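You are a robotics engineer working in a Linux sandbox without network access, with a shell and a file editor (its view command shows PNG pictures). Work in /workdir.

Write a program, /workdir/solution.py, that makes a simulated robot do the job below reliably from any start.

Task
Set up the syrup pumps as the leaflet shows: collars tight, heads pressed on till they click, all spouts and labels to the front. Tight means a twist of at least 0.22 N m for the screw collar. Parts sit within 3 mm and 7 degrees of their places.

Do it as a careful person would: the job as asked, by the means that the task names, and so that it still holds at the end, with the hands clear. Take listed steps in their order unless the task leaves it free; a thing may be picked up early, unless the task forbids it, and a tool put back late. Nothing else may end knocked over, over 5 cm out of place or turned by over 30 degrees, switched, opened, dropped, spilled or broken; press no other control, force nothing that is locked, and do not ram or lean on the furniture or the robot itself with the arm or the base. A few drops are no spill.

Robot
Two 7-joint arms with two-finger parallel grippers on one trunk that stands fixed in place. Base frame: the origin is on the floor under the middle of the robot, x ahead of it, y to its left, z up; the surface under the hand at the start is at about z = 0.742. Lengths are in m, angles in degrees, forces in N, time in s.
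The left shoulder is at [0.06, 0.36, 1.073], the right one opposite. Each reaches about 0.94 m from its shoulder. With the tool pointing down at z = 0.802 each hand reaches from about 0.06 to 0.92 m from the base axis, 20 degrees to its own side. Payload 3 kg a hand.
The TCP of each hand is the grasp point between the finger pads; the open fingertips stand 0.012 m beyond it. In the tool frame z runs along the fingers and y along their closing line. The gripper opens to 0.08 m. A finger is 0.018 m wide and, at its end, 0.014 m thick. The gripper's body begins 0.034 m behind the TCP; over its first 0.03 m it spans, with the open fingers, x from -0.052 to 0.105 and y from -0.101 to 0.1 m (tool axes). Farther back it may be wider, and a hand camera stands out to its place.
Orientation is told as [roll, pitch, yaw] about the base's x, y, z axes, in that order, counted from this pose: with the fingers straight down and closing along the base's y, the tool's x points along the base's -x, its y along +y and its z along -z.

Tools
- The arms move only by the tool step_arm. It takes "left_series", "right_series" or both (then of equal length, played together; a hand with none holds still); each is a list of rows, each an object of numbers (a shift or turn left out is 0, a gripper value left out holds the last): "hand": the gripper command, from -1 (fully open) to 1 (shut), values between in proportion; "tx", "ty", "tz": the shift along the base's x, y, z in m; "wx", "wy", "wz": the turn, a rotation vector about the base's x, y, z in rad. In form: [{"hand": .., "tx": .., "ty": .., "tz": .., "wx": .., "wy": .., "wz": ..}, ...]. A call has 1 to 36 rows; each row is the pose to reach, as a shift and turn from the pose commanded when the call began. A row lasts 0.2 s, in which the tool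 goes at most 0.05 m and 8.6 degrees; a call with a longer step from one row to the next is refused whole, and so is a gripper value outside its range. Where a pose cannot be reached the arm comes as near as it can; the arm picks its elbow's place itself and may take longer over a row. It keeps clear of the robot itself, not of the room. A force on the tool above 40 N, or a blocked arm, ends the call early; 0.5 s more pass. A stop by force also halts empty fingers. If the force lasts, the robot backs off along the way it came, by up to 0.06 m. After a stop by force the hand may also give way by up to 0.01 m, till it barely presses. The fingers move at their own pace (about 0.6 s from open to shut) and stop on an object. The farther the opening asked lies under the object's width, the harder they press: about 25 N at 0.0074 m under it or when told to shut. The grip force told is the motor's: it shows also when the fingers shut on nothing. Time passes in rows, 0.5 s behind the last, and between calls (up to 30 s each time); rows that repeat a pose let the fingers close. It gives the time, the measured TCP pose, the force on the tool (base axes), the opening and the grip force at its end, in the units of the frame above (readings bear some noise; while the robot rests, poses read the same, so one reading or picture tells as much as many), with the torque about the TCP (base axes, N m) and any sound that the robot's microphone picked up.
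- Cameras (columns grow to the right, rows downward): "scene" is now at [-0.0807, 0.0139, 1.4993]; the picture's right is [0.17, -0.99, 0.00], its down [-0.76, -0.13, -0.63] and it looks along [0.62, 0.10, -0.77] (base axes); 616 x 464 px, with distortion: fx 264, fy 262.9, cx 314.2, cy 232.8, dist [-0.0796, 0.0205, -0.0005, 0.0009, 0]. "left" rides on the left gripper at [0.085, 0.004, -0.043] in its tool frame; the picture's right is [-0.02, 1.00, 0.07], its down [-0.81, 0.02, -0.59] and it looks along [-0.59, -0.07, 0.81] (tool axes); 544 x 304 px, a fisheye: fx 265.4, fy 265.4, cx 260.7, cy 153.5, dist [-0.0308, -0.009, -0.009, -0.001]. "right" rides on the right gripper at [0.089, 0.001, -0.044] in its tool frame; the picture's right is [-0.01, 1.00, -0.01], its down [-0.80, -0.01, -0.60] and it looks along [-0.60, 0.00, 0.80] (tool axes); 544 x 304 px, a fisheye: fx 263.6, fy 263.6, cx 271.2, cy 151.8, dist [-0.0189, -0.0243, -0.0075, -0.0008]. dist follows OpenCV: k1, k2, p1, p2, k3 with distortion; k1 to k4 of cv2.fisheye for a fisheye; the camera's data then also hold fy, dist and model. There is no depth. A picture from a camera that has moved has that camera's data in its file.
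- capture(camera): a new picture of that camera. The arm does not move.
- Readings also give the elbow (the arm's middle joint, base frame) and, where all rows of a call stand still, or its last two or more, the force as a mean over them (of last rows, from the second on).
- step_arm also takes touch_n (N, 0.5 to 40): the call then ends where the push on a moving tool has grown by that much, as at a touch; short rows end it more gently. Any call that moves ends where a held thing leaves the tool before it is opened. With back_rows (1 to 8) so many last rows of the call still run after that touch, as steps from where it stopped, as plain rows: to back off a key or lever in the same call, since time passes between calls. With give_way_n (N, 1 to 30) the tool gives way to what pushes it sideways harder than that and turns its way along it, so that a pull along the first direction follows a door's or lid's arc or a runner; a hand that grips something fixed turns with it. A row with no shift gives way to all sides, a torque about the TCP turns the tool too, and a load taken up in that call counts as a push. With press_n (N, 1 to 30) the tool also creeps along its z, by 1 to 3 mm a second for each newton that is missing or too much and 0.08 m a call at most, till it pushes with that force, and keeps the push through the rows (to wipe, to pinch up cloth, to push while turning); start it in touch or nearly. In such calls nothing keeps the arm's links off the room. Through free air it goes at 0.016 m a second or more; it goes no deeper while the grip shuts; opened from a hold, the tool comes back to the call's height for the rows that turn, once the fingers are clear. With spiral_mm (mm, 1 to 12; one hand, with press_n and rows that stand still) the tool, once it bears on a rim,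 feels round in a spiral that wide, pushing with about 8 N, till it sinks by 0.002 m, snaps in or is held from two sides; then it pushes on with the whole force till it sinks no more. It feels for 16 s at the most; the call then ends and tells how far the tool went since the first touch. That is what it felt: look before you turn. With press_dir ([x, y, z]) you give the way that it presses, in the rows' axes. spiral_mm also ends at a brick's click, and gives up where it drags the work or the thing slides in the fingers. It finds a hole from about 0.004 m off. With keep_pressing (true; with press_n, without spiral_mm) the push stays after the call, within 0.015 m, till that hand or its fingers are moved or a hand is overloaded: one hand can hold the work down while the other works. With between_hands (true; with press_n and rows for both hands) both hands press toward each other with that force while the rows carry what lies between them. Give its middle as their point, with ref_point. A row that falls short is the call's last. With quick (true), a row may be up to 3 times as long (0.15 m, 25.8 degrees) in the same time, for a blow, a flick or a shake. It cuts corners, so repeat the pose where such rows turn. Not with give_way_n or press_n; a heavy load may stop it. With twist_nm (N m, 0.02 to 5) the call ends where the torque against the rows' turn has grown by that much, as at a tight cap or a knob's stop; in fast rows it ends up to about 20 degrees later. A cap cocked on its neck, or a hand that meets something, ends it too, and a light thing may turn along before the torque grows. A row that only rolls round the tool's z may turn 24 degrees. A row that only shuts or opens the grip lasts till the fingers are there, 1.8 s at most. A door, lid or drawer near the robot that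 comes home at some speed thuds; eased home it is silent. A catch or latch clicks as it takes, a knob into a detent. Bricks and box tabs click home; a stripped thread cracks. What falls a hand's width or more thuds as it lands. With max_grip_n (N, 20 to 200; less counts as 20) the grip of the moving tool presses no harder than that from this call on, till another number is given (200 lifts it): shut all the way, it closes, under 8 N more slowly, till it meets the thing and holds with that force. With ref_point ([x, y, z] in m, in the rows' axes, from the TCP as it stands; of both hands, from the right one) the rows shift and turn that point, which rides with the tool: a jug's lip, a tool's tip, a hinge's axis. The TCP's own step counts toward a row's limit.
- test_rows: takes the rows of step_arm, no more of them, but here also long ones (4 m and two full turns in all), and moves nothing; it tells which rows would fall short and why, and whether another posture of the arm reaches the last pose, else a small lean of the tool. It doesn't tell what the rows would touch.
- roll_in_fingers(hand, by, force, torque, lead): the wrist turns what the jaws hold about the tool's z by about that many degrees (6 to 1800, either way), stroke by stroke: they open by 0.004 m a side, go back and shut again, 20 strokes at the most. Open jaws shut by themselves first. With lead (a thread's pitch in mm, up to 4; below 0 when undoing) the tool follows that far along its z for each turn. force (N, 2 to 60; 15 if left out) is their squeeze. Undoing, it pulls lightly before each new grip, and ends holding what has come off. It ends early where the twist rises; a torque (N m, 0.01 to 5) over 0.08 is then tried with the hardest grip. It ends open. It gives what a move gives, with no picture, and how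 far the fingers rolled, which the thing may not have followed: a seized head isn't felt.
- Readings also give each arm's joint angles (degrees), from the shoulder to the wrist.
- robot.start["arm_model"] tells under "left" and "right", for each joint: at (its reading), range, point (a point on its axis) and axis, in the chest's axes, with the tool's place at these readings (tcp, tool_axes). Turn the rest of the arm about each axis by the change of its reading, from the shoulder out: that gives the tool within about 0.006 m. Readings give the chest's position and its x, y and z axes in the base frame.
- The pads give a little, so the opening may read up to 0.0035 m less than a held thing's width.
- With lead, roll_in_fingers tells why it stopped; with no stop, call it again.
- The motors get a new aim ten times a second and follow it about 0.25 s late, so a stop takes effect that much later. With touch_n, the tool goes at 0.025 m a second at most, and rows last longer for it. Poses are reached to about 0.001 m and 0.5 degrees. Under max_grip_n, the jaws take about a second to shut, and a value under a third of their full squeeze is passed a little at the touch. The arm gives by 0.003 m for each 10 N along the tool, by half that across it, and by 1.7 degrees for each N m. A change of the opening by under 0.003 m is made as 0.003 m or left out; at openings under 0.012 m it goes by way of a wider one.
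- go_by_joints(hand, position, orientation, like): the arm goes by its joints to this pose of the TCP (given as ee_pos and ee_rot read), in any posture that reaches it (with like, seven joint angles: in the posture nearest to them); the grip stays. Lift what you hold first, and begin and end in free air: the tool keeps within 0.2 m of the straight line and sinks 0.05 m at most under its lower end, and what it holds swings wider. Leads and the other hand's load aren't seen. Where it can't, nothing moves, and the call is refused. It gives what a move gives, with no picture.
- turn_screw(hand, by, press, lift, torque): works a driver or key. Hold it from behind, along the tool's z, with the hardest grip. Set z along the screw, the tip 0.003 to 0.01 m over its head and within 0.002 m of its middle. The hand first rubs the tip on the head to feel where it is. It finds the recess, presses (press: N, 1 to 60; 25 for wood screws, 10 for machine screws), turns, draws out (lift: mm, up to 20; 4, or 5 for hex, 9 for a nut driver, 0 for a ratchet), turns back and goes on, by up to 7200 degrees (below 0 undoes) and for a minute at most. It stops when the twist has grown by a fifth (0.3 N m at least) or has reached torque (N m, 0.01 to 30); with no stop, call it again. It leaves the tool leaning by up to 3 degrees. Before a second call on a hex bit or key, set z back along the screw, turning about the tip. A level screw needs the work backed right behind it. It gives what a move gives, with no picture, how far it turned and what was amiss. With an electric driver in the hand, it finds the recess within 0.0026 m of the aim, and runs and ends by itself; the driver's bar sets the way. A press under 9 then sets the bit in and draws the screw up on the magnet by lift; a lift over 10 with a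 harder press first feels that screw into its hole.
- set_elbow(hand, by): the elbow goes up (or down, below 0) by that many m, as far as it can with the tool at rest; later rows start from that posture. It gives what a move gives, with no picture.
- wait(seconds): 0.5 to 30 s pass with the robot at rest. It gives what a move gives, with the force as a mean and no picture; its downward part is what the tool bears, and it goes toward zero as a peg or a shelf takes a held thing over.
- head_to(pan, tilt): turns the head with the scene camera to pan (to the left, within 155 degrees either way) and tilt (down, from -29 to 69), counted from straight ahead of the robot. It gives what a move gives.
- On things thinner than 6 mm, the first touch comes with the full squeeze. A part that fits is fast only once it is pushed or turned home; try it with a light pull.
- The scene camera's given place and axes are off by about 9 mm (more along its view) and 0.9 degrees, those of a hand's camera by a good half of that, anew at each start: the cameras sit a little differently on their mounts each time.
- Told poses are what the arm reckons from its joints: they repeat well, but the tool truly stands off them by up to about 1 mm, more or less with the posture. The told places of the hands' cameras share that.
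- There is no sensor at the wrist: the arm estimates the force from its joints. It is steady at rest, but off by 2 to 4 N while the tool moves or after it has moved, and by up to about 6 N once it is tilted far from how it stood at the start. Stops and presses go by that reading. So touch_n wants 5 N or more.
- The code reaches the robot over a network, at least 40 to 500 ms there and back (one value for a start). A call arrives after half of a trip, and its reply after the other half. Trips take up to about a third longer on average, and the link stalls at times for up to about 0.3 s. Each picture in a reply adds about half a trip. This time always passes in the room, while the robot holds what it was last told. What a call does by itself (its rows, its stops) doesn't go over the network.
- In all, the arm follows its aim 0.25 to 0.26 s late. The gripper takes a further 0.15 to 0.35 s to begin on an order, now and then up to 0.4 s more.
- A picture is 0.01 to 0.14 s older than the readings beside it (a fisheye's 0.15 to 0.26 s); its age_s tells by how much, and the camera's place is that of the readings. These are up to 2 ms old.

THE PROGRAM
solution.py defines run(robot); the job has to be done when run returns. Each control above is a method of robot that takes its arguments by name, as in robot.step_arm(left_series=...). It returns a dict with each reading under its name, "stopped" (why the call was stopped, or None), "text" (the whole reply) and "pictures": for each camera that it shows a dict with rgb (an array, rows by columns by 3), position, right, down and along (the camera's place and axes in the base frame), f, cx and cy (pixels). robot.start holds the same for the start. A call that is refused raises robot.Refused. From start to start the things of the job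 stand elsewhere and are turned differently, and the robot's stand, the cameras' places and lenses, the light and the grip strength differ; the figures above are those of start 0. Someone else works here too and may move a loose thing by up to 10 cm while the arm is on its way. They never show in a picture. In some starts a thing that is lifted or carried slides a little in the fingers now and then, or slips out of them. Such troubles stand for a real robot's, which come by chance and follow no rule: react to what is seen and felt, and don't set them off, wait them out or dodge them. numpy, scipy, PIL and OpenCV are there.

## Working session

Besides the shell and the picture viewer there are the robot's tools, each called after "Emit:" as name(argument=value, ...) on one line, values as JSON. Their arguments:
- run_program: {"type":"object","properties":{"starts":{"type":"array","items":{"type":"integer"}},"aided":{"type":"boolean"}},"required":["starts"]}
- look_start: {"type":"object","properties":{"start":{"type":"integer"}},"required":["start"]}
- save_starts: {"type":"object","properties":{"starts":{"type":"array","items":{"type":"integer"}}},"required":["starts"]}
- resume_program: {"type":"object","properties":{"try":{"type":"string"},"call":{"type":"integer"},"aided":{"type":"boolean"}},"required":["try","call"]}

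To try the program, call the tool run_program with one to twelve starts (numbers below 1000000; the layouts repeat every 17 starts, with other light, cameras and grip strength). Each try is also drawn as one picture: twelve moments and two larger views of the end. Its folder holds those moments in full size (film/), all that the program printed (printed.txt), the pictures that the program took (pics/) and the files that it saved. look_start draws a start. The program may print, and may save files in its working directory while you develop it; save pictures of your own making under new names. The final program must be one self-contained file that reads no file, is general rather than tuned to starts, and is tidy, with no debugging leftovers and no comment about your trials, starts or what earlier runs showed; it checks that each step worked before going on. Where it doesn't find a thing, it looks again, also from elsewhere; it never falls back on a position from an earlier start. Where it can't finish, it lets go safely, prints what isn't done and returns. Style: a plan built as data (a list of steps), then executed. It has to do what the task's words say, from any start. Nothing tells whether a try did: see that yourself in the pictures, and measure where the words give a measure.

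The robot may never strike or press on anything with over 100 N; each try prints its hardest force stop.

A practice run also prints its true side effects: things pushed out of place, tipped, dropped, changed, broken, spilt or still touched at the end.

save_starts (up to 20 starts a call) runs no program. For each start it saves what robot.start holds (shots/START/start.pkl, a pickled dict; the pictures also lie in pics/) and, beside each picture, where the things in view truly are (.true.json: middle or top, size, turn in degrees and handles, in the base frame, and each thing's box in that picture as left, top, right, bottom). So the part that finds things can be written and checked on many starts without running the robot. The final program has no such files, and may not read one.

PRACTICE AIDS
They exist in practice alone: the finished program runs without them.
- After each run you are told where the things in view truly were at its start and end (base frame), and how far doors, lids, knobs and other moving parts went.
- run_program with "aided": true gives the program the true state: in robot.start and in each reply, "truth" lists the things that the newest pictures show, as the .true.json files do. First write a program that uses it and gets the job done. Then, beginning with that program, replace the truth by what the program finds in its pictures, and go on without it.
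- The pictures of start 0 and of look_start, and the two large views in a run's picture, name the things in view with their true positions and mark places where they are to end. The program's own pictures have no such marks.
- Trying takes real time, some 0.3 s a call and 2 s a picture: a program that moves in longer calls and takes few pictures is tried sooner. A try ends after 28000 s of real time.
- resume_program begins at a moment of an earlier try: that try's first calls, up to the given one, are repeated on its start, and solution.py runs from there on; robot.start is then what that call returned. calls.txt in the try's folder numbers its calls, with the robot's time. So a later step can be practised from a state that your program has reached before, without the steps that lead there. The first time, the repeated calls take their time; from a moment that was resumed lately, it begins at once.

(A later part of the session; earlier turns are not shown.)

```bash
cd /workdir && cp solution.py tmp/solution_final_v1.py && md5sum solution.py && sed -n 2272,2436p solution.py
```

```text
d3bbb23e0465f8c9618cc1354e1d4b32  solution.py
# ---------------------------------------------------------------------------------------------- the plan

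ATTEMPTS = 14
SETBACKS = (Trouble, ValueError, IndexError)    # the last two where the pictures leave nothing to compute with
PUMP = ("bottle", "stem", "collar", "head")


@dataclass(frozen=True)
class Step:
    action: str         # the Job method that does it
    kind: str
    bay: int = 1        # counted from the left
    flavour: str = None

    def __str__(self):
        return f"{self.action} the {self.flavour + ' ' if self.flavour else ''}{self.kind} (bay {self.bay + 1})"

    def builds_on(self, earlier):
        return self.bay == earlier.bay and (self.kind == earlier.kind or {self.kind, earlier.kind} <= set(PUMP))


def make_plan(order):
    """The leaflet's steps, for the flavours in this order from left to right."""
    plan = [Step("seat", "trough")]
    plan += [Step("seat", kind, bay, flavour) for kind in ("plate", "bottle") for bay, flavour in enumerate(order)]
    plan += [Step("seat", "stem", bay) for bay in range(3)]
    plan += [Step(action, "collar", bay) for bay in range(3) for action in ("seat", "tighten")]
    plan += [Step(action, "head", bay) for action in ("seat", "press") for bay in range(3)]
    plan += [replace(step, action="check") for step in plan if step.action == "seat" and step.kind not in PUMP[1:3]]
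    return plan


class Job:
    """Carries out the steps of a plan, each with its check and its retries."""

    def __init__(self, rig):
        self.rig, self.world, self.hands = rig, rig.world, Hands(rig)
        self.chosen = {}

    def prepare(self):
        """Surveys the table and reads the leaflet, from other places if that fails; returns the plan."""
        for aside in ((0, 0, 0), (0.06, 0.08, 0), (-0.06, -0.08, 0), (-0.06, 0.08, 0.03)):
            try:
                self.rig.survey(aside)
                return make_plan(self.rig.read_order())
            except SETBACKS as trouble:
                print(f"survey: {trouble}")
        raise Impasse("The table could not be surveyed.")

    def part(self, kind, bay, flavour=None):
        """The part that is meant for this bay; of parts that are alike, the one nearest to the robot goes first."""
        if kind == "rack":
            return self.world.bodies("rack")[0]
        if (kind, bay) not in self.chosen:
            self.rig.take_stock([], [kind])
            free = [body for body in self.world.bodies(kind, but=self.chosen.values()) if body.flavour == flavour]
            if not free:
                raise Impasse(f"no {kind} was found for bay {bay + 1}")
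            self.chosen[kind, bay] = min(free, key=lambda body: body.middle[0])
        return self.chosen[kind, bay]

    def goal(self, step):
        """Where the step's part belongs, after a fresh look at its base if that may have moved."""
        base = self.part(SEATS[step.kind].base, step.bay)
        if not base.steady:
            self.rig.locate(base)
        return self.world.seat_pose(step.kind, base, step.bay)

    def seat(self, step):
        """Whether the part is seen in its seat or has clicked there; else it is worked on, and looked at again."""
        part = self.part(step.kind, step.bay, step.flavour)
        goal, views = self.goal(step), self.rig.locate(part)
        if part.kind in PRINTS:
            self.rig.find_print(part, views)
        if self.hands.sits(part, goal):
            return True
        if not part.fast:
            self.hands.bring(part, goal)
            return part.fast
        if part.kind != "head":
            raise Impasse(f"the {part.kind} is fast, but not in its place")
        self.hands.turn_spout(part, goal)
        self.hands.press(part, goal)
        part.pose, part.steady = goal, False
        return False

    def check(self, step):
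        """Sees that later steps have left the part in its seat, or else seats it again."""
        self.part(step.kind, step.bay, step.flavour).steady = False
        return self.seat(step)

    def tighten(self, step):
        bottle, stem, collar = (self.part(kind, step.bay) for kind in ("bottle", "stem", "collar"))
        if not (collar.steady or self.seat(step)):
            return False
        bottle.fast = True
        self.hands.tighten(collar, stem)
        stem.steady = False
        views = self.rig.locate(stem)
        for part in (bottle, collar):
            self.world.remeasure(part, views)
        return True

    def press(self, step):
        head = self.part("head", step.bay)
        if not (head.fast or head.steady or self.seat(step)):
            return False
        self.hands.press(head, self.goal(step))
        return True

    def recover(self, step):
        """Frees the hands, and trusts no place that the step may have changed."""
        for kind in (step.kind, SEATS[step.kind].base):
            if (kind, step.bay) in self.chosen:
                self.chosen[kind, step.bay].steady = False
        self.free_hands()

    def free_hands(self):
        for arm in self.rig.arms:
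            with suppress(*SETBACKS):
                if arm.load is not None:
                    self.hands.put_down(arm)
                else:
                    arm.set_opening(min(arm.opening + 8 * MM, FULL_OPENING))

    def carry_out(self, step):
        """Whether the step got done. It is given up at the second impasse."""
        impasses = 0
        for _ in range(ATTEMPTS):
            try:
                if getattr(self, step.action)(step):
                    return True
            except SETBACKS as trouble:
                print(f"{step}: {trouble}")
                self.recover(step)
                impasses += isinstance(trouble, Impasse)
                if impasses == 2:
                    break
        return False

    def execute(self, plan):
        """Does the steps in their order and strikes them off the plan.

        A step that fails is put off, with those that build on it: first till the other parts of its kind are out
        of the way, then till the end."""
        rounds = [list(steps) for _, steps in itertools.groupby(plan, key=lambda step: step.kind)]
        for step in [step for steps in rounds for step in 2 * steps] + plan:
            if step in plan and not any(map(step.builds_on, plan[:plan.index(step)])) and self.carry_out(step):
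                plan.remove(step)


def run(robot):
    rig = Rig(robot)
    job = Job(rig)
    undone = ["the whole job"]
    try:
        undone = job.prepare()
        job.execute(undone)
    except SETBACKS as trouble:
        print(trouble)
    finally:
        job.free_hands()
        with suppress(*SETBACKS):
            rig.park()
        print("Not done: " + "; ".join(map(str, undone)) if undone else "All steps are done.")
```

Emit:
run_program(starts=[200,201,202,203,204,205,206,207,208,209,210,211])

```text
start 200: the program ran to its end; ended at 2365 s after 969 calls; force stops 0; side effects: none; picture: runs/058_start200/film.png
truly, at the start (base frame, m): drip trough middle [0.424, 0.173, 0.741], turned -111.0 degrees; maple plate middle [0.565, -0.127, 0.754], turned 100.0 degrees; maple bottle middle [0.365, 0.419, 0.786], turned -46.0 degrees; pump stem middle [0.705, -0.115, 0.808], turned 41.0 degrees; berry plate middle [0.586, -0.267, 0.754], turned 99.0 degrees; berry bottle middle [0.497, 0.549, 0.786], turned 104.0 degrees; pump stem middle [0.7, -0.167, 0.808], turned 106.0 degrees; honey plate middle [0.576, -0.197, 0.754], turned 99.0 degrees; honey bottle middle [0.678, 0.126, 0.786], turned 86.0 degrees; pump stem middle [0.694, -0.22, 0.808], turned 113.0 degrees; screw collar middle [0.443, -0.025, 0.742], turned 114.0 degrees; pump head middle [0.6, 0.4, 0.747], turned -8.0 degrees; screw collar middle [0.459, -0.125, 0.742], turned 177.0 degrees; pump head middle [0.592, 0.345, 0.755], turned -48.0 degrees; screw collar middle [0.503, -0.18, 0.742], turned -88.0 degrees; pump head middle [0.572, 0.273, 0.755], turned -113.0 degrees
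truly, at the end (base frame, m): drip trough middle [0.526, 0.074, 0.746], turned -84.0 degrees; maple plate middle [0.556, 0.154, 0.755], turned -84.0 degrees; maple bottle middle [0.603, 0.158, 0.792], turned -85.0 degrees; pump stem middle [0.618, 0.007, 0.817], turned 44.0 degrees; berry plate middle [0.563, 0.078, 0.755], turned -85.0 degrees; berry bottle middle [0.61, 0.082, 0.792], turned -85.0 degrees; pump stem middle [0.611, 0.082, 0.817], turned 140.0 degrees; honey plate middle [0.57, 0.004, 0.755], turned -84.0 degrees; honey bottle middle [0.617, 0.007, 0.792], turned -85.0 degrees; pump stem middle [0.603, 0.157, 0.817], turned 123.0 degrees; screw collar middle [0.603, 0.158, 0.843], turned 18.0 degrees; pump head middle [0.59, 0.004, 0.889], turned -84.0 degrees; screw collar middle [0.61, 0.082, 0.843], turned 90.0 degrees; pump head middle [0.582, 0.079, 0.889], turned -84.0 degrees; screw collar middle [0.617, 0.007, 0.843], turned -174.0 degrees; pump head middle [0.574, 0.155, 0.889], turned -85.0 degrees
All steps are done.

start 201: the program ran to its end; ended at 2449 s after 1110 calls; force stops 0; side effects: none; picture: runs/058_start201/film.png
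truly, at the start (base frame, m): drip trough middle [0.487, 0.162, 0.75], turned -63.0 degrees; maple plate middle [0.691, -0.183, 0.764], turned 83.0 degrees; maple bottle middle [0.576, 0.475, 0.798], turned -7.0 degrees; pump stem middle [0.823, -0.036, 0.821], turned -28.0 degrees; berry plate middle [0.7, -0.109, 0.764], turned 83.0 degrees; berry bottle middle [0.514, 0.365, 0.798], turned 15.0 degrees; pump stem middle [0.819, -0.092, 0.821], turned -49.0 degrees; honey plate middle [0.709, -0.035, 0.764], turned 83.0 degrees; honey bottle middle [0.446, 0.428, 0.798], turned 103.0 degrees; pump stem middle [0.814, -0.148, 0.821], turned 86.0 degrees; screw collar middle [0.518, 0.005, 0.751], turned -21.0 degrees; pump head middle [0.578, 0.59, 0.753], turned -108.0 degrees; screw collar middle [0.614, -0.12, 0.751], turned -170.0 degrees; pump head middle [0.685, 0.519, 0.765], turned 129.0 degrees; screw collar middle [0.689, -0.283, 0.751], turned 167.0 degrees; pump head middle [0.717, 0.383, 0.751], turned 73.0 degrees
truly, at the end (base frame, m): drip trough middle [0.589, 0.174, 0.756], turned -76.0 degrees; maple plate middle [0.608, 0.262, 0.765], turned -76.0 degrees; maple bottle middle [0.656, 0.273, 0.804], turned -76.0 degrees; pump stem middle [0.695, 0.118, 0.831], turned -9.0 degrees; berry plate middle [0.628, 0.183, 0.765], turned -76.0 degrees; berry bottle middle [0.676, 0.195, 0.804], turned -76.0 degrees; pump stem middle [0.676, 0.196, 0.831], turned -36.0 degrees; honey plate middle [0.647, 0.107, 0.765], turned -76.0 degrees; honey bottle middle [0.695, 0.118, 0.804], turned -76.0 degrees; pump stem middle [0.657, 0.273, 0.831], turned 90.0 degrees; screw collar middle [0.656, 0.273, 0.859], turned 173.0 degrees; pump head middle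 [0.628, 0.265, 0.907], turned -76.0 degrees; screw collar middle [0.676, 0.195, 0.858], turned 51.0 degrees; pump head middle [0.647, 0.188, 0.907], turned -75.0 degrees; screw collar middle [0.695, 0.118, 0.859], turned 86.0 degrees; pump head middle [0.665, 0.111, 0.907], turned -76.0 degrees
All steps are done.

start 202: the program ran to its end; ended at 3498 s after 1419 calls; force stops 0; side effects: ts plate honey was dropped, not set down; picture: runs/058_start202/film.png
truly, at the start (base frame, m): drip trough middle [0.448, 0.167, 0.739], turned -81.0 degrees; maple plate middle [0.626, -0.191, 0.752], turned 116.0 degrees; maple bottle middle [0.479, 0.556, 0.784], turned -168.0 degrees; pump stem middle [0.732, -0.066, 0.806], turned 148.0 degrees; berry plate middle [0.595, -0.127, 0.752], turned 116.0 degrees; berry bottle middle [0.441, 0.322, 0.784], turned 15.0 degrees; pump stem middle [0.729, -0.119, 0.806], turned 36.0 degrees; honey plate middle [0.657, -0.254, 0.752], turned 116.0 degrees; honey bottle middle [0.522, 0.328, 0.784], turned -103.0 degrees; pump stem middle [0.726, -0.171, 0.806], turned 79.0 degrees; screw collar middle [0.461, -0.003, 0.74], turned 139.0 degrees; pump head middle [0.684, 0.54, 0.743], turned 114.0 degrees; screw collar middle [0.483, -0.078, 0.74], turned -157.0 degrees; pump head middle [0.58, 0.409, 0.754], turned -30.0 degrees; screw collar middle [0.475, -0.247, 0.74], turned -111.0 degrees; pump head middle [0.608, 0.304, 0.743], turned -136.0 degrees
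truly, at the end (base frame, m): drip trough middle [0.575, 0.129, 0.745], turned -86.0 degrees; maple plate middle [0.607, 0.207, 0.753], turned -86.0 degrees; maple bottle middle [0.653, 0.209, 0.79], turned -86.0 degrees; pump stem middle [0.665, 0.06, 0.816], turned 146.0 degrees; berry plate middle [0.612, 0.13, 0.753], turned -85.0 degrees; berry bottle middle [0.659, 0.134, 0.79], turned -86.0 degrees; pump stem middle [0.66, 0.135, 0.816], turned 30.0 degrees; honey plate middle [0.672, -0.209, 0.74], turned -65.0 degrees; honey bottle middle [0.664, 0.059, 0.79], turned -87.0 degrees; pump stem middle [0.654, 0.209, 0.816], turned 86.0 degrees; screw collar middle [0.653, 0.209, 0.842], turned 105.0 degrees; pump head middle [0.636, 0.057, 0.887], turned -85.0 degrees; screw collar middle [0.664, 0.059, 0.842], turned -150.0 degrees; pump head middle [0.625, 0.207, 0.887], turned -86.0 degrees; screw collar middle [0.659, 0.134, 0.842], turned -139.0 degrees; pump head middle [0.631, 0.131, 0.887], turned -84.0 degrees
seat the honey plate (bay 3): the plate has slipped out of the fingers
seat the honey plate (bay 3): the fingers can't get at the plate
seat the honey plate (bay 3): the fingers can't get at the plate
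seat the honey plate (bay 3): the fingers can't get at the plate
seat the honey plate (bay 3): the fingers can't get at the plate
seat the honey bottle (bay 3): the bottle has slipped out of the fingers
seat the head (bay 2): the head has slipped out of the fingers
seat the honey plate (bay 3): the fingers can't get at the plate's seat
seat the honey plate (bay 3): the fingers can't get at the plate's seat
Not done: seat the honey plate (bay 3); check the honey plate (bay 3)

start 203: the program ran to its end; ended at 2549 s after 1189 calls; force stops 0; side effects: none; picture: runs/058_start203/film.png
truly, at the start (base frame, m): drip trough middle [0.388, 0.145, 0.757], turned -96.0 degrees; maple plate middle [0.572, -0.138, 0.77], turned 59.0 degrees; maple bottle middle [0.444, 0.364, 0.802], turned -36.0 degrees; pump stem middle [0.691, -0.116, 0.824], turned 22.0 degrees; berry plate middle [0.535, -0.199, 0.77], turned 59.0 degrees; berry bottle middle [0.464, 0.569, 0.802], turned -129.0 degrees; pump stem middle [0.68, -0.168, 0.824], turned 68.0 degrees; honey plate middle [0.499, -0.26, 0.77], turned 59.0 degrees; honey bottle middle [0.576, 0.295, 0.802], turned -16.0 degrees; pump stem middle [0.669, -0.219, 0.824], turned 65.0 degrees; screw collar middle [0.381, -0.021, 0.758], turned -85.0 degrees; pump head middle [0.658, 0.514, 0.76], turned 54.0 degrees; screw collar middle [0.475, -0.061, 0.758], turned -115.0 degrees; pump head middle [0.593, 0.464, 0.773], turned 172.0 degrees; screw collar middle [0.474, -0.352, 0.758], turned -26.0 degrees; pump head middle [0.656, 0.367, 0.76], turned 121.0 degrees
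truly, at the end (base frame, m): drip trough middle [0.507, 0.116, 0.762], turned -91.0 degrees; maple plate middle [0.545, 0.191, 0.771], turned -91.0 degrees; maple bottle middle [0.592, 0.189, 0.808], turned -90.0 degrees; pump stem middle [0.59, 0.038, 0.833], turned 36.0 degrees; berry plate middle [0.544, 0.114, 0.771], turned -91.0 degrees; berry bottle middle [0.591, 0.113, 0.808], turned -91.0 degrees; pump stem middle [0.592, 0.113, 0.833], turned 81.0 degrees; honey plate middle [0.543, 0.04, 0.771], turned -90.0 degrees; honey bottle middle [0.589, 0.038, 0.808], turned -91.0 degrees; pump stem middle [0.592, 0.19, 0.833], turned 97.0 degrees; screw collar middle [0.592, 0.189, 0.859], turned 7.0 degrees; pump head middle [0.561, 0.038, 0.905], turned -91.0 degrees; screw collar middle [0.589, 0.038, 0.859], turned -48.0 degrees; pump head middle [0.564, 0.19, 0.905], turned -91.0 degrees; screw collar middle [0.591, 0.113, 0.859], turned 107.0 degrees; pump head middle [0.563, 0.114, 0.905], turned -91.0 degrees
seat the berry plate (bay 2): the plate has slipped out of the fingers
seat the stem (bay 1): the stem has slipped out of the fingers
All steps are done.

start 204: the program ran to its end; ended at 2193 s after 1031 calls; force stops 0; side effects: none; picture: runs/058_start204/film.png
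truly, at the start (base frame, m): drip trough middle [0.466, 0.083, 0.751], turned -119.0 degrees; maple plate middle [0.507, -0.333, 0.766], turned 76.0 degrees; maple bottle middle [0.527, 0.37, 0.801], turned -88.0 degrees; pump stem middle [0.644, -0.171, 0.826], turned 5.0 degrees; berry plate middle [0.526, -0.257, 0.766], turned -104.0 degrees; berry bottle middle [0.514, 0.239, 0.801], turned -85.0 degrees; pump stem middle [0.627, -0.227, 0.826], turned -154.0 degrees; honey plate middle [0.546, -0.181, 0.766], turned -104.0 degrees; honey bottle middle [0.623, 0.523, 0.801], turned -78.0 degrees; pump stem middle [0.61, -0.283, 0.826], turned 8.0 degrees; screw collar middle [0.458, -0.074, 0.752], turned -87.0 degrees; pump head middle [0.688, 0.386, 0.767], turned -88.0 degrees; screw collar middle [0.399, -0.149, 0.752], turned -126.0 degrees; pump head middle [0.673, 0.308, 0.767], turned -94.0 degrees; screw collar middle [0.433, -0.249, 0.752], turned 97.0 degrees; pump head middle [0.718, 0.191, 0.755], turned 97.0 degrees
truly, at the end (base frame, m): drip trough middle [0.557, 0.042, 0.758], turned -99.0 degrees; maple plate middle [0.612, 0.118, 0.767], turned -99.0 degrees; maple bottle middle [0.663, 0.109, 0.808], turned -100.0 degrees; pump stem middle [0.636, -0.056, 0.836], turned 13.0 degrees; berry plate middle [0.599, 0.035, 0.767], turned -99.0 degrees; berry bottle middle [0.649, 0.026, 0.808], turned -100.0 degrees; pump stem middle [0.649, 0.026, 0.836], turned -150.0 degrees; honey plate middle [0.585, -0.048, 0.767], turned -99.0 degrees; honey bottle middle [0.636, -0.057, 0.808], turned -99.0 degrees; pump stem middle [0.663, 0.108, 0.836], turned -23.0 degrees; screw collar middle [0.636, -0.057, 0.865], turned -175.0 degrees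; pump head middle [0.618, 0.031, 0.916], turned -99.0 degrees; screw collar middle [0.663, 0.109, 0.865], turned -166.0 degrees; pump head middle [0.632, 0.114, 0.916], turned -99.0 degrees; screw collar middle [0.649, 0.026, 0.865], turned 16.0 degrees; pump head middle [0.604, -0.052, 0.916], turned -98.0 degrees
tighten the collar (bay 1): the collar's thread does not take
All steps are done.

start 205: the program ran to its end; ended at 2268 s after 1040 calls; force stops 0; side effects: none; picture: runs/058_start205/film.png
truly, at the start (base frame, m): drip trough middle [0.554, 0.156, 0.754], turned 100.0 degrees; maple plate middle [0.64, -0.046, 0.768], turned 83.0 degrees; maple bottle middle [0.569, 0.35, 0.802], turned -22.0 degrees; pump stem middle [0.89, -0.058, 0.826], turned -59.0 degrees; berry plate middle [0.631, -0.114, 0.768], turned 83.0 degrees; berry bottle middle [0.656, 0.63, 0.802], turned 116.0 degrees; pump stem middle [0.865, -0.108, 0.826], turned -149.0 degrees; honey plate middle [0.622, -0.187, 0.768], turned 81.0 degrees; honey bottle middle [0.533, 0.597, 0.802], turned 30.0 degrees; pump stem middle [0.84, -0.159, 0.826], turned 2.0 degrees; screw collar middle [0.565, -0.014, 0.755], turned -90.0 degrees; pump head middle [0.7, 0.538, 0.77], turned -112.0 degrees; screw collar middle [0.55, -0.085, 0.755], turned -101.0 degrees; pump head middle [0.665, 0.476, 0.77], turned -114.0 degrees; screw collar middle [0.563, -0.146, 0.755], turned -79.0 degrees; pump head middle [0.799, 0.324, 0.757], turned 31.0 degrees
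truly, at the end (base frame, m): drip trough middle [0.647, 0.181, 0.76], turned 93.0 degrees; maple plate middle [0.684, 0.263, 0.769], turned -87.0 degrees; maple bottle middle [0.734, 0.265, 0.808], turned -87.0 degrees; pump stem middle [0.742, 0.103, 0.836], turned -56.0 degrees; berry plate middle [0.688, 0.184, 0.769], turned -87.0 degrees; berry bottle middle [0.738, 0.185, 0.808], turned -87.0 degrees; pump stem middle [0.738, 0.184, 0.836], turned -121.0 degrees; honey plate middle [0.692, 0.101, 0.769], turned -87.0 degrees; honey bottle middle [0.742, 0.104, 0.808], turned -87.0 degrees; pump stem middle [0.734, 0.265, 0.836], turned 82.0 degrees; screw collar middle [0.742, 0.104, 0.864], turned -39.0 degrees; pump head middle [0.707, 0.182, 0.913], turned -86.0 degrees; screw collar middle [0.734, 0.265, 0.864], turned -25.0 degrees; pump head middle [0.703, 0.263, 0.913], turned -87.0 degrees; screw collar middle [0.738, 0.185, 0.864], turned -12.0 degrees; pump head middle [0.712, 0.101, 0.913], turned -86.0 degrees
seat the stem (bay 1): the right arm did not arrive: stopped in row 2 (right hand): the force on the tool changed by as much as was asked; the commanded pose now lies on the row's line, as far along as the tool got
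All steps are done.

start 206: the program ran to its end; ended at 11189 s after 5111 calls; force stops 1, the hardest at 40 N; side effects: none; picture: runs/058_start206/film.png
truly, at the start (base frame, m): drip trough middle [0.429, 0.032, 0.756], turned 100.0 degrees; maple plate middle [0.555, -0.253, 0.771], turned 101.0 degrees; maple bottle middle [0.338, 0.355, 0.808], turned -158.0 degrees; pump stem middle [0.778, -0.068, 0.833], turned -157.0 degrees; berry plate middle [0.568, -0.322, 0.771], turned -79.0 degrees; berry bottle middle [0.415, 0.232, 0.808], turned 152.0 degrees; pump stem middle [0.76, -0.126, 0.833], turned 141.0 degrees; honey plate middle [0.54, -0.174, 0.771], turned -79.0 degrees; honey bottle middle [0.347, 0.174, 0.808], turned -64.0 degrees; pump stem middle [0.742, -0.183, 0.833], turned -118.0 degrees; screw collar middle [0.453, -0.117, 0.757], turned -179.0 degrees; pump head middle [0.568, 0.465, 0.76], turned -127.0 degrees; screw collar middle [0.408, -0.2, 0.757], turned -125.0 degrees; pump head middle [0.628, 0.368, 0.771], turned 63.0 degrees; screw collar middle [0.429, -0.391, 0.757], turned 106.0 degrees; pump head middle [0.54, 0.309, 0.771], turned -119.0 degrees
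truly, at the end (base frame, m): drip trough middle [0.495, 0.055, 0.763], turned 98.0 degrees; maple plate middle [0.526, 0.146, 0.772], turned -82.0 degrees; maple bottle middle [0.646, 0.249, 0.777], turned -77.0 degrees; pump stem middle [0.665, -0.019, 0.799], turned 107.0 degrees; berry plate middle [0.537, 0.059, 0.772], turned -82.0 degrees; berry bottle middle [0.59, 0.067, 0.815], turned -82.0 degrees; pump stem middle [0.59, 0.067, 0.844], turned 46.0 degrees; honey plate middle [0.549, -0.026, 0.772], turned -82.0 degrees; honey bottle middle [0.693, -0.025, 0.793], turned -100.0 degrees; pump stem middle [0.618, 0.243, 0.776], turned 103.0 degrees; screw collar middle [0.637, -0.013, 0.808], turned 148.0 degrees; pump head middle [0.568, 0.465, 0.76], turned -127.0 degrees; screw collar middle [0.589, 0.236, 0.778], turned -77.0 degrees; pump head middle [0.628, 0.371, 0.771], turned 62.0 degrees; screw collar middle [0.59, 0.067, 0.874], turned 86.0 degrees; pump head middle [0.558, 0.062, 0.926], turned -82.0 degrees
ow lies on the row's line, as far along as the tool got
tighten the collar (bay 1): the left arm did not arrive: stopped in row 3 (left hand): the force on the tool changed by as much as was asked; the commanded pose now lies on the row's line, as far along as the tool got
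tighten the collar (bay 1): the left arm did not arrive: stopped in row 4 (left hand): the force on the tool changed by as much as was asked; the commanded pose now lies on the row's line, as far along as the tool got
tighten the collar (bay 1): the left arm did not arrive: stopped in row 4 (left hand): the force on the tool changed by as much as was asked; the commanded pose now lies on the row's line, as far along as the tool got
tighten the collar (bay 1): the left arm did not arrive: stopped in row 4 (left hand): the force on the tool changed by as much as was asked; the commanded pose now lies on the row's line, as far along as the tool got
tighten the collar (bay 1): the left arm did not arrive: stopped in row 4 (left hand): the force on the tool changed by as much as was asked; the commanded pose now lies on the row's line, as far along as the tool got
tighten the collar (bay 1): the collar is no longer where it was
tighten the collar (bay 1): the left arm did not arrive: stopped in row 2 (left hand): the force on the tool changed by as much as was asked; the commanded pose now lies on the row's line, as far along as the tool got
tighten the collar (bay 1): the collar is no longer where it was
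tighten the collar (bay 1): the left arm did not arrive: stopped in row 2 (left hand): the force on the tool changed by as much as was asked; the commanded pose now lies on the row's line, as far along as the tool got
tighten the collar (bay 1): the collar is no longer where it was
tighten the collar (bay 3): the stem is not to be found
tighten the collar (bay 3): the stem is not to be found
seat the head (bay 2): the head is no longer where it was
seat the head (bay 2): the head is no longer where it was
tighten the collar (bay 1): the stem is not to be found
tighten the collar (bay 1): the stem is not to be found
tighten the collar (bay 3): the stem is not to be found
tighten the collar (bay 3): the stem is not to be found
Not done: tighten the collar (bay 1); tighten the collar (bay 3); seat the head (bay 1); seat the head (bay 3); press the head (bay 1); press the head (bay 3); check the maple bottle (bay 1); check the honey bottle (bay 3); check the head (bay 1); check the head (bay 3)

start 207: the program ran to its end; ended at 2500 s after 1135 calls; force stops 0; side effects: none; picture: runs/058_start207/film.png
truly, at the start (base frame, m): drip trough middle [0.429, 0.115, 0.757], turned 95.0 degrees; maple plate middle [0.544, -0.378, 0.771], turned 72.0 degrees; maple bottle middle [0.551, 0.457, 0.806], turned 97.0 degrees; pump stem middle [0.71, -0.208, 0.83], turned 163.0 degrees; berry plate middle [0.592, -0.23, 0.771], turned 72.0 degrees; berry bottle middle [0.59, 0.226, 0.806], turned 6.0 degrees; pump stem middle [0.715, -0.266, 0.83], turned -77.0 degrees; honey plate middle [0.568, -0.304, 0.771], turned 72.0 degrees; honey bottle middle [0.474, 0.365, 0.806], turned 168.0 degrees; pump stem middle [0.72, -0.323, 0.83], turned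 45.0 degrees; screw collar middle [0.455, -0.092, 0.758], turned -71.0 degrees; pump head middle [0.664, 0.335, 0.773], turned -102.0 degrees; screw collar middle [0.452, -0.219, 0.758], turned -62.0 degrees; pump head middle [0.676, 0.28, 0.773], turned -111.0 degrees; screw collar middle [0.45, -0.402, 0.758], turned 106.0 degrees; pump head middle [0.725, 0.155, 0.76], turned 24.0 degrees
truly, at the end (base frame, m): drip trough middle [0.556, 0.0, 0.763], turned 91.0 degrees; maple plate middle [0.595, 0.084, 0.772], turned -89.0 degrees; maple bottle middle [0.646, 0.084, 0.812], turned -89.0 degrees; pump stem middle [0.646, 0.083, 0.84], turned -167.0 degrees; berry plate middle [0.597, 0.002, 0.772], turned -88.0 degrees; berry bottle middle [0.647, 0.002, 0.812], turned -89.0 degrees; pump stem middle [0.646, 0.002, 0.841], turned -47.0 degrees; honey plate middle [0.598, -0.082, 0.772], turned -89.0 degrees; honey bottle middle [0.65, -0.081, 0.812], turned -89.0 degrees; pump stem middle [0.65, -0.08, 0.84], turned 70.0 degrees; screw collar middle [0.65, -0.081, 0.869], turned -117.0 degrees; pump head middle [0.615, 0.083, 0.919], turned -89.0 degrees; screw collar middle [0.647, 0.002, 0.869], turned -72.0 degrees; pump head middle [0.618, -0.081, 0.919], turned -88.0 degrees; screw collar middle [0.646, 0.084, 0.869], turned 32.0 degrees; pump head middle [0.615, 0.002, 0.919], turned -90.0 degrees
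seat the berry plate (bay 2): the plate has slipped out of the fingers
seat the berry bottle (bay 2): the bottle has slipped out of the fingers
seat the berry bottle (bay 2): the bottle has slipped out of the fingers
All steps are done.

start 208: the program ran to its end; ended at 2088 s after 946 calls; force stops 0; side effects: none; picture: runs/058_start208/film.png
truly, at the start (base frame, m): drip trough middle [0.529, 0.153, 0.741], turned -110.0 degrees; maple plate middle [0.477, -0.338, 0.756], turned -112.0 degrees; maple bottle middle [0.434, 0.267, 0.792], turned 75.0 degrees; pump stem middle [0.674, -0.385, 0.817], turned 173.0 degrees; berry plate middle [0.417, -0.486, 0.756], turned -112.0 degrees; berry bottle middle [0.628, 0.36, 0.792], turned -16.0 degrees; pump stem middle [0.632, -0.426, 0.817], turned -154.0 degrees; honey plate middle [0.447, -0.412, 0.756], turned 68.0 degrees; honey bottle middle [0.678, -0.051, 0.792], turned -140.0 degrees; pump stem middle [0.59, -0.468, 0.817], turned 157.0 degrees; screw collar middle [0.374, -0.226, 0.742], turned 51.0 degrees; pump head middle [0.743, 0.248, 0.748], turned 127.0 degrees; screw collar middle [0.324, -0.319, 0.742], turned -76.0 degrees; pump head middle [0.666, 0.189, 0.757], turned -104.0 degrees; screw collar middle [0.294, -0.428, 0.742], turned 179.0 degrees; pump head middle [0.631, 0.126, 0.757], turned -109.0 degrees
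truly, at the end (base frame, m): drip trough middle [0.475, -0.101, 0.748], turned -100.0 degrees; maple plate middle [0.531, -0.024, 0.757], turned -99.0 degrees; maple bottle middle [0.583, -0.034, 0.799], turned -100.0 degrees; pump stem middle [0.555, -0.2, 0.828], turned 173.0 degrees; berry plate middle [0.517, -0.109, 0.757], turned -99.0 degrees; berry bottle middle [0.569, -0.118, 0.799], turned -100.0 degrees; pump stem middle [0.57, -0.118, 0.828], turned -156.0 degrees; honey plate middle [0.503, -0.193, 0.757], turned -99.0 degrees; honey bottle middle [0.555, -0.201, 0.799], turned -99.0 degrees; pump stem middle [0.583, -0.034, 0.828], turned 162.0 degrees; screw collar middle [0.555, -0.201, 0.857], turned -51.0 degrees; pump head middle [0.524, -0.195, 0.909], turned -100.0 degrees; screw collar middle [0.569, -0.118, 0.857], turned -107.0 degrees; pump head middle [0.538, -0.113, 0.909], turned -99.0 degrees; screw collar middle [0.583, -0.034, 0.857], turned -170.0 degrees; pump head middle [0.551, -0.028, 0.909], turned -100.0 degrees
All steps are done.

start 209: the program ran to its end; ended at 2320 s after 1006 calls; force stops 0; side effects: none; picture: runs/058_start209/film.png
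truly, at the start (base frame, m): drip trough middle [0.446, 0.147, 0.754], turned 97.0 degrees; maple plate middle [0.541, -0.205, 0.767], turned 56.0 degrees; maple bottle middle [0.445, 0.33, 0.8], turned -117.0 degrees; pump stem middle [0.716, -0.121, 0.823], turned 133.0 degrees; berry plate middle [0.459, -0.325, 0.767], turned 56.0 degrees; berry bottle middle [0.732, 0.183, 0.8], turned 90.0 degrees; pump stem middle [0.695, -0.171, 0.823], turned -164.0 degrees; honey plate middle [0.5, -0.265, 0.767], turned 56.0 degrees; honey bottle middle [0.608, 0.557, 0.8], turned -105.0 degrees; pump stem middle [0.675, -0.221, 0.823], turned -169.0 degrees; screw collar middle [0.44, -0.074, 0.755], turned 7.0 degrees; pump head middle [0.559, 0.35, 0.77], turned -89.0 degrees; screw collar middle [0.391, -0.252, 0.755], turned 73.0 degrees; pump head middle [0.586, 0.303, 0.77], turned -84.0 degrees; screw collar middle [0.357, -0.324, 0.755], turned 114.0 degrees; pump head middle [0.62, 0.22, 0.758], turned 122.0 degrees
truly, at the end (base frame, m): drip trough middle [0.532, 0.059, 0.76], turned 82.0 degrees; maple plate middle [0.58, 0.131, 0.768], turned -98.0 degrees; maple bottle middle [0.627, 0.125, 0.806], turned -98.0 degrees; pump stem middle [0.607, -0.028, 0.832], turned 140.0 degrees; berry plate middle [0.57, 0.055, 0.768], turned -98.0 degrees; berry bottle middle [0.617, 0.048, 0.806], turned -98.0 degrees; pump stem middle [0.617, 0.048, 0.832], turned -161.0 degrees; honey plate middle [0.559, -0.022, 0.768], turned -97.0 degrees; honey bottle middle [0.606, -0.028, 0.806], turned -98.0 degrees; pump stem middle [0.628, 0.124, 0.832], turned -151.0 degrees; screw collar middle [0.606, -0.028, 0.859], turned -122.0 degrees; pump head middle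 [0.599, 0.129, 0.906], turned -98.0 degrees; screw collar middle [0.617, 0.048, 0.859], turned 12.0 degrees; pump head middle [0.588, 0.052, 0.906], turned -98.0 degrees; screw collar middle [0.627, 0.125, 0.859], turned 123.0 degrees; pump head middle [0.578, -0.025, 0.906], turned -97.0 degrees
seat the collar (bay 2): the collar has slipped out of the fingers
All steps are done.

start 210: the program ran to its end; ended at 2512 s after 968 calls; force stops 0; side effects: none; picture: runs/058_start210/film.png
truly, at the start (base frame, m): drip trough middle [0.403, 0.048, 0.749], turned -95.0 degrees; maple plate middle [0.44, -0.394, 0.762], turned 91.0 degrees; maple bottle middle [0.513, 0.22, 0.795], turned 96.0 degrees; pump stem middle [0.59, -0.214, 0.818], turned 34.0 degrees; berry plate middle [0.439, -0.25, 0.762], turned 89.0 degrees; berry bottle middle [0.591, 0.344, 0.795], turned 67.0 degrees; pump stem middle [0.582, -0.267, 0.818], turned -126.0 degrees; honey plate middle [0.439, -0.322, 0.762], turned 91.0 degrees; honey bottle middle [0.409, 0.217, 0.795], turned 25.0 degrees; pump stem middle [0.575, -0.321, 0.818], turned -161.0 degrees; screw collar middle [0.365, -0.103, 0.75], turned -126.0 degrees; pump head middle [0.704, 0.407, 0.752], turned -176.0 degrees; screw collar middle [0.365, -0.219, 0.75], turned 29.0 degrees; pump head middle [0.717, 0.299, 0.763], turned 82.0 degrees; screw collar middle [0.351, -0.349, 0.75], turned -124.0 degrees; pump head middle [0.632, 0.169, 0.752], turned -115.0 degrees
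truly, at the end (base frame, m): drip trough middle [0.499, 0.024, 0.755], turned -100.0 degrees; maple plate middle [0.549, 0.094, 0.763], turned -100.0 degrees; maple bottle middle [0.596, 0.086, 0.801], turned -100.0 degrees; pump stem middle [0.571, -0.067, 0.827], turned 55.0 degrees; berry plate middle [0.537, 0.017, 0.763], turned -100.0 degrees; berry bottle middle [0.584, 0.009, 0.801], turned -100.0 degrees; pump stem middle [0.585, 0.009, 0.827], turned -102.0 degrees; honey plate middle [0.524, -0.059, 0.763], turned -100.0 degrees; honey bottle middle [0.57, -0.067, 0.801], turned -101.0 degrees; pump stem middle [0.596, 0.086, 0.827], turned -169.0 degrees; screw collar middle [0.584, 0.009, 0.854], turned -7.0 degrees; pump head middle [0.556, 0.014, 0.9], turned -100.0 degrees; screw collar middle [0.57, -0.067, 0.854], turned 114.0 degrees; pump head middle [0.542, -0.061, 0.9], turned -101.0 degrees; screw collar middle [0.596, 0.086, 0.854], turned 46.0 degrees; pump head middle [0.568, 0.091, 0.9], turned -99.0 degrees
All steps are done.

start 211: the program ran to its end; ended at 2897 s after 1348 calls; force stops 2, the hardest at 40 N; side effects: none; picture: runs/058_start211/film.png
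truly, at the start (base frame, m): drip trough middle [0.508, -0.015, 0.744], turned -107.0 degrees; maple plate middle [0.582, -0.485, 0.757], turned 107.0 degrees; maple bottle middle [0.773, 0.386, 0.79], turned -158.0 degrees; pump stem middle [0.817, -0.285, 0.812], turned 146.0 degrees; berry plate middle [0.541, -0.348, 0.757], turned 107.0 degrees; berry bottle middle [0.644, 0.105, 0.79], turned 54.0 degrees; pump stem middle [0.783, -0.327, 0.812], turned -55.0 degrees; honey plate middle [0.562, -0.417, 0.757], turned 107.0 degrees; honey bottle middle [0.623, 0.2, 0.79], turned -43.0 degrees; pump stem middle [0.749, -0.368, 0.812], turned 136.0 degrees; screw collar middle [0.492, -0.186, 0.745], turned -87.0 degrees; pump head middle [0.848, 0.208, 0.747], turned 63.0 degrees; screw collar middle [0.453, -0.303, 0.745], turned -144.0 degrees; pump head middle [0.793, 0.125, 0.759], turned -115.0 degrees; screw collar middle [0.395, -0.421, 0.745], turned 50.0 degrees; pump head middle [0.736, 0.075, 0.76], turned -82.0 degrees
truly, at the end (base frame, m): drip trough middle [0.616, -0.09, 0.749], turned -103.0 degrees; maple plate middle [0.631, -0.036, 0.747], turned -103.0 degrees; maple bottle middle [0.717, -0.034, 0.795], turned -103.0 degrees; pump stem middle [0.683, -0.184, 0.821], turned 137.0 degrees; berry plate middle [0.654, -0.098, 0.758], turned -102.0 degrees; berry bottle middle [0.699, -0.109, 0.795], turned -103.0 degrees; pump stem middle [0.7, -0.109, 0.821], turned -23.0 degrees; honey plate middle [0.636, -0.174, 0.758], turned -103.0 degrees; honey bottle middle [0.683, -0.184, 0.795], turned -103.0 degrees; pump stem middle [0.717, -0.034, 0.821], turned 153.0 degrees; screw collar middle [0.683, -0.184, 0.848], turned 15.0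 degrees; pump head middle [0.655, -0.178, 0.894], turned -102.0 degrees; screw collar middle [0.699, -0.109, 0.848], turned -51.0 degrees; pump head middle [0.672, -0.103, 0.894], turned -103.0 degrees; screw collar middle [0.717, -0.034, 0.848], turned 147.0 degrees; pump head middle [0.689, -0.028, 0.894], turned -101.0 degrees
seat the maple plate (bay 1): the plate has slipped out of the fingers
seat the maple plate (bay 1): the fingers can't get at the plate
seat the maple plate (bay 1): the fingers can't get at the plate
seat the honey plate (bay 3): the plate has slipped out of the fingers
seat the maple plate (bay 1): the fingers can't get at the plate
seat the maple plate (bay 1): the fingers can't get at the plate
seat the collar (bay 1): the collar is no longer where it was
seat the maple plate (bay 1): the fingers can't get at the plate's seat
seat the maple plate (bay 1): the fingers can't get at the plate's seat
Not done: seat the maple plate (bay 1); check the maple plate (bay 1)
```

```bash
cd /workdir; ls runs/058_start206 | head; ls runs/058_start206/pics | wc -l; cut -c1-170 runs/058_start206/printed.txt | uniq -c | head -60; head -5 runs/058_start206/calls.txt | cut -c1-300; cat dev/log.py
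```

```text
calls.txt
film
film.png
pics
printed.txt
solution.py
3434
      8 seat the maple plate (bay 1): the plate is no longer where it was
      1 seat the berry plate (bay 2): the plate is no longer where it was
      1 seat the honey plate (bay 3): the plate is no longer where it was
      1 seat the honey bottle (bay 3): the right arm did not arrive: stopped in row 6 (right hand): the force on the tool changed by as much as was asked; the commanded pose now 
      6 seat the stem (bay 1): the stem is no longer where it was
      4 seat the stem (bay 2): the stem is no longer where it was
      3 seat the stem (bay 3): the stem is no longer where it was
      2 seat the collar (bay 1): the collar is no longer where it was
      1 tighten the collar (bay 1): the right arm did not arrive: stopped in row 7 (right hand): the force on the tool changed by as much as was asked; the commanded pose now lie
      1 tighten the collar (bay 1): the collar's thread does not take
      1 tighten the collar (bay 1): the collar is no longer where it was
      1 tighten the collar (bay 1): the right arm did not arrive: stopped in row 7 (right hand): the force on the tool changed by as much as was asked; the commanded pose now lie
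      2 tighten the collar (bay 1): the collar is no longer where it was
      1 tighten the collar (bay 1): the right arm did not arrive: stopped in row 7 (right hand): the force on the tool changed by as much as was asked; the commanded pose now lie
      1 tighten the collar (bay 1): the collar is no longer where it was
      1 tighten the collar (bay 1): the left arm did not arrive: stopped in row 2 (left hand): the force on the tool changed by as much as was asked; the commanded pose now lies 
      1 tighten the collar (bay 1): the left arm did not arrive: stopped in row 3 (left hand): the force on the tool changed by as much as was asked; the commanded pose now lies 
      2 tighten the collar (bay 1): the left arm did not arrive: stopped in row 4 (left hand): the force on the tool changed by as much as was asked; the commanded pose now lies 
      1 tighten the collar (bay 1): the left arm did not arrive: stopped in row 3 (left hand): the force on the tool changed by as much as was asked; the commanded pose now lies 
      1 seat the collar (bay 2): the collar is no longer where it was
      1 tighten the collar (bay 3): the right arm did not arrive: stopped in row 7 (right hand): the force on the tool changed by as much as was asked; the commanded pose now lie
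      1 tighten the collar (bay 3): the stem is not to be found
      1 tighten the collar (bay 3): the collar is no longer where it was
      3 tighten the collar (bay 3): the right arm did not arrive: stopped in row 7 (right hand): the force on the tool changed by as much as was asked; the commanded pose now lie
      1 tighten the collar (bay 3): the left arm did not arrive: stopped in row 7 (left hand): the force on the tool changed by as much as was asked; the commanded pose now lies 
      1 tighten the collar (bay 3): the collar's thread does not take
      1 tighten the collar (bay 3): the left arm did not arrive: stopped in row 8 (left hand): the force on the tool changed by as much as was asked; the commanded pose now lies 
      1 tighten the collar (bay 3): the right arm did not arrive: stopped in row 7 (right hand): the force on the tool changed by as much as was asked; the commanded pose now lie
      1 tighten the collar (bay 3): the fingertips met nothing
      1 tighten the collar (bay 3): the stem is not to be found
      1 tighten the collar (bay 1): the stem is not to be found
      1 tighten the collar (bay 1): the left arm did not arrive: stopped in row 3 (left hand): the force on the tool changed by as much as was asked; the commanded pose now lies 
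      2 tighten the collar (bay 1): the left arm did not arrive: stopped in row 4 (left hand): the force on the tool changed by as much as was asked; the commanded pose now lies 
      1 tighten the collar (bay 1): the left arm did not arrive: stopped in row 3 (left hand): the force on the tool changed by as much as was asked; the commanded pose now lies 
      4 tighten the collar (bay 1): the left arm did not arrive: stopped in row 4 (left hand): the force on the tool changed by as much as was asked; the commanded pose now lies 
      1 tighten the collar (bay 1): the collar is no longer where it was
      1 tighten the collar (bay 1): the left arm did not arrive: stopped in row 2 (left hand): the force on the tool changed by as much as was asked; the commanded pose now lies 
      1 tighten the collar (bay 1): the collar is no longer where it was
      1 tighten the collar (bay 1): the left arm did not arrive: stopped in row 2 (left hand): the force on the tool changed by as much as was asked; the commanded pose now lies 
      1 tighten the collar (bay 1): the collar is no longer where it was
      2 tighten the collar (bay 3): the stem is not to be found
      2 seat the head (bay 2): the head is no longer where it was
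      2 tighten the collar (bay 1): the stem is not to be found
      2 tighten the collar (bay 3): the stem is not to be found
      1 Not done: tighten the collar (bay 1); tighten the collar (bay 3); seat the head (bay 1); seat the head (bay 3); press the head (bay 1); press the head (bay 3); check the 
1 2.0 s go_by_joints
2 3.4 s go_by_joints
3 3.4 s capture
4 5.1 s go_by_joints
5 5.1 s capture


# ---- development logging
import re, pickle, time, traceback
np.set_printoptions(suppress=True, precision=4, linewidth=200)
LOG = []; TRUTH = {}; _out = open('log.txt', 'w'); _print = print; SNAPS = []
def note(*a): _print(f'[{len(LOG)}]', *a, file=_out, flush=True)
def print(*a):
    note('##', *a)
    import sys
    if sys.exc_info()[0] in (ValueError, IndexError): note(traceback.format_exc()); _print('EXC', a[0])
    if not str(a[0]).startswith(('seat', 'tigh', 'press', 'check')): _print(*[str(x)[:150] for x in a])
def _err(b):
    c = [t for t in TRUTH.get('t') or [] if t['name'].endswith(b.kind) and (not b.flavour or b.flavour in t['name'])]
    if not c: return ''
    t = min(c, key=lambda t: np.linalg.norm(b.middle - t['centre'])); per = {'trough': 180, 'stem': 1e-9, 'collar': 1e-9}.get(b.kind, 360)
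    return 'err %.1f %.1f %.1f yaw %.0f tilt %.0f/%.0f' % (*(b.middle - t['centre']) * 1e3, (heading(-b.pose[:3, 1]) - t['yaw'] + per / 2) % per - per / 2, angle_between(b.pose[:3, 2], Z), t['tilt'])
def _wrap(owner, name, after=None, before=None):
    old = globals()[name] if owner is None else getattr(owner, name)
    def new(*a, **k):
        if before: before(*a, **k)
        r = old(*a, **k)
        if after: after(r, *a, **k)
        return r
    globals().__setitem__(name, new) if owner is None else setattr(owner, name, new)
def _called(r, s, name, **k):
    d = dict(r)
    if d.get('pictures'): d['pictures'] = {c: {**p, 'rgb': cv2.imencode('.png', np.asarray(p['rgb'], np.uint8))[1]} for c, p in d['pictures'].items()}
    d.pop('arm_model', None); d['text'] = '\n'.join(l for l in d['text'].split('\n') if 'hardest press' not in l and not l.startswith(('left', 'right', 'chest', 'head pan', 't:', 'truth', 'stops so far', 'the hardest', 'hardest')))
    LOG.append((name, k, d))
    if name == 'capture': TRUTH['t'] = r.get('truth')
    h = k.get('hand') or ('left' if 'left_series' in k else 'right')
    if d['text'].strip() and name not in ('capture', 'wait'): note('   ', name, h, np.array(r[h + '_ee_pos']), 'F', r[h + '_wrist_force'], re.sub(r' \(.*asked; the commanded.*got', ' touch', d['text']).replace('\n', ' | ')[:110])
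_wrap(Link, 'call', _called)
_wrap(Arm, 'picture', lambda v, a: setattr(v, 'call', len(LOG)))
M = []; _wrap(None, 'fit', lambda r, *a, **k: M.append(round(r, 2)))
def _snap(tag, w, part, views): SNAPS.append((len(LOG), tag, [(b.kind, b.flavour, b.pose, b.scale, b.steady, b.fast, b.lost, b.tint) for b in w.known], w.known.index(part) if part in w.known else None, [v.call for v in views], {k: w.known.index(b) for j in JOBS for k, b in j.chosen.items()}, len(STEPS) - 1))
def _soft(owner, name, text, views):
    old = getattr(owner, name)
    def new(s, *a, **k):
        part = a[0].load if isinstance(a[0], Arm) else a[0]; p0 = part.pose; _snap(name, getattr(s, 'world', s), part, views(*a)); M.clear(); r = None
        try:
            r = old(s, *a, **k); return r
        finally: note('  ', name, r if r is not None else '', text(part), 'moved %.1f %.1f' % (gap_between(p0, part.pose)[0] * 1e3, gap_between(p0, part.pose)[1]), _err(part))
    setattr(owner, name, new)
_m = lambda p: ' '.join(map(str, M[:3])) + (f' max {max(M)}' if len(M) > 3 else '')
_wrap(None, 'print_score', lambda r, *a: M.append(round(r, 2))); _wrap(None, 'seems_gone', lambda r, b, *a, **k: r and note('   seems gone', b.kind))
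_soft(World, 'confirm', _m, lambda b, v: v); _soft(World, 'remeasure', _m, lambda b, v: v); _soft(Hands, 'measure_load', _m, lambda a, *d, **k: [type('V', (), {'call': len(LOG) + 1})]); _soft(Rig, 'find_print', lambda p: ' '.join(map(str, M[-4:])), lambda b, v: v)
_soft(Rig, 'search_for', lambda p: '', lambda b, v, r: v); _wrap(Rig, 'search_for', lambda r, s, p, *a: note('   ->', p.middle.round(3)))
_wrap(Planner, 'legs', lambda r, s, p, *a, **k: note('   legs', [(l.arm.side, round(l.grip.width * 1e3), round(l.grip.cost, 1), 'rough' if l.grip.rough else 'lean', round(angle_between((l.place @ l.grip.tool)[:3, 2], -Z)), l.place[:3, 3].round(3).tolist()) for l in r[0]], r[1], 'from', p.middle.round(3)))
JOBS = []; STEPS = []; _wrap(Job, '__init__', lambda r, s, rig: JOBS.append(s))
class Budget(BaseException): pass
LIMIT = [450, 2400]; BEGAN = [0]
def _step(s, step): STEPS.append(step); BEGAN[0] = len(LOG); _snap('step', s.world, None, []); note('STEP', step, 't', round(s.rig.link.readings['t']), 'cpu', round(time.process_time()))
_wrap(Job, 'carry_out', before=_step); _wrap(Job, 'recover', lambda r, s, step: (_snap('recovered', s.world, None, []), note('   recovered')))
_carry = Job.carry_out; SPENT = []
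def _budgeted(s, step):
    if step in SPENT: return False
    try: return _carry(s, step)
    except Budget: SPENT.append(step); print('BUDGET', step); s.recover(step); return False
Job.carry_out = _budgeted
_wrap(Hands, 'lower', lambda r, s, a, g: note('   lowered', ((a.load.pose - g)[:3, 3] * 1e3).round(1)))
TQ = []; _wrap(Arm, 'roll', lambda r, a, *n: TQ.append(f'{np.mean(r):.2f}'))
_sound = Hands.sound
def _sounded(a, d):
    r = _sound(a, d); c = min(RIGS[0].world.bodies('stem'), key=lambda b: np.linalg.norm(b.middle - a.pose[:3, 3])); note('   sounded %.1f over the stem foot' % ((r - c.pose[2, 3]) * 1e3 / c.scale)); return r
Hands.sound = staticmethod(_sounded)
_wind = Hands.wind_up
def _wound(a): TQ.clear(); r = _wind(a); note('   wind_up %.2f:' % r, *TQ); return r
Hands.wind_up = staticmethod(_wound)
_call = Link.call
def _refusable(s, name, **k):
    if LIMIT and len(LOG) > LIMIT[1]: LIMIT.clear(); raise RuntimeError('dev budget')
    if LIMIT and len(LOG) - BEGAN[0] > LIMIT[0] and STEPS: BEGAN[0] = len(LOG); raise Budget()
    try: return _call(s, name, **k)
    except Refusal as e: REFUSED.append(len(LOG)); note('   REFUSED', k.get('hand'), np.round(k.get('position', 0), 2), str(e)[:90]); raise
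Link.call = _refusable; REFUSED = []
_wrap(Rig, 'find_rack', lambda r, *a: note('rack merit', M[-1])); _wrap(World, 'find_rack', lambda r, *a: note('rack merits', sorted(M[-21:])[::-1][:6]))
RIGS = []; _wrap(Rig, '__init__', lambda r, s, robot: RIGS.append(s))
def _surveyed(r, s, *a):
    w = s.world; T = {}
    for n, k, d in LOG:
        for t in d.get('truth') or []: T[t['name'], tuple(np.round(t['centre'], 2))] = t
    TRUTH['t'] = list(T.values()); note('table', round(w.table, 4), [t['foot_top_z'][0] for t in T.values() if 'bottle' in t['name']][:1], 'scale', round(w.scale, 3)); _snap('survey', w, None, [])
    for b in w.known: note('  ', b.flavour or '', b.kind, b.middle.round(3), _err(b))
_wrap(Rig, 'survey', _surveyed)
_run = run
def run(robot):
    try: _run(robot)
    except Exception: print(traceback.format_exc()[-140:]); note(traceback.format_exc())
    finally:
        r = RIGS[0]; note('END cpu', round(time.process_time()))
        pickle.dump({'start': dict(robot.start), 'log': LOG, 'snaps': SNAPS, 'world': (r.world.table, r.world.scale, r.world.outline, r.world.bare), 'homes': [a.home for a in r.arms], 'refused': REFUSED, 'mounts': {a.side: (a.mount.error, a.mount.table_tint) for a in r.arms}}, open('log.pkl', 'wb'))
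```

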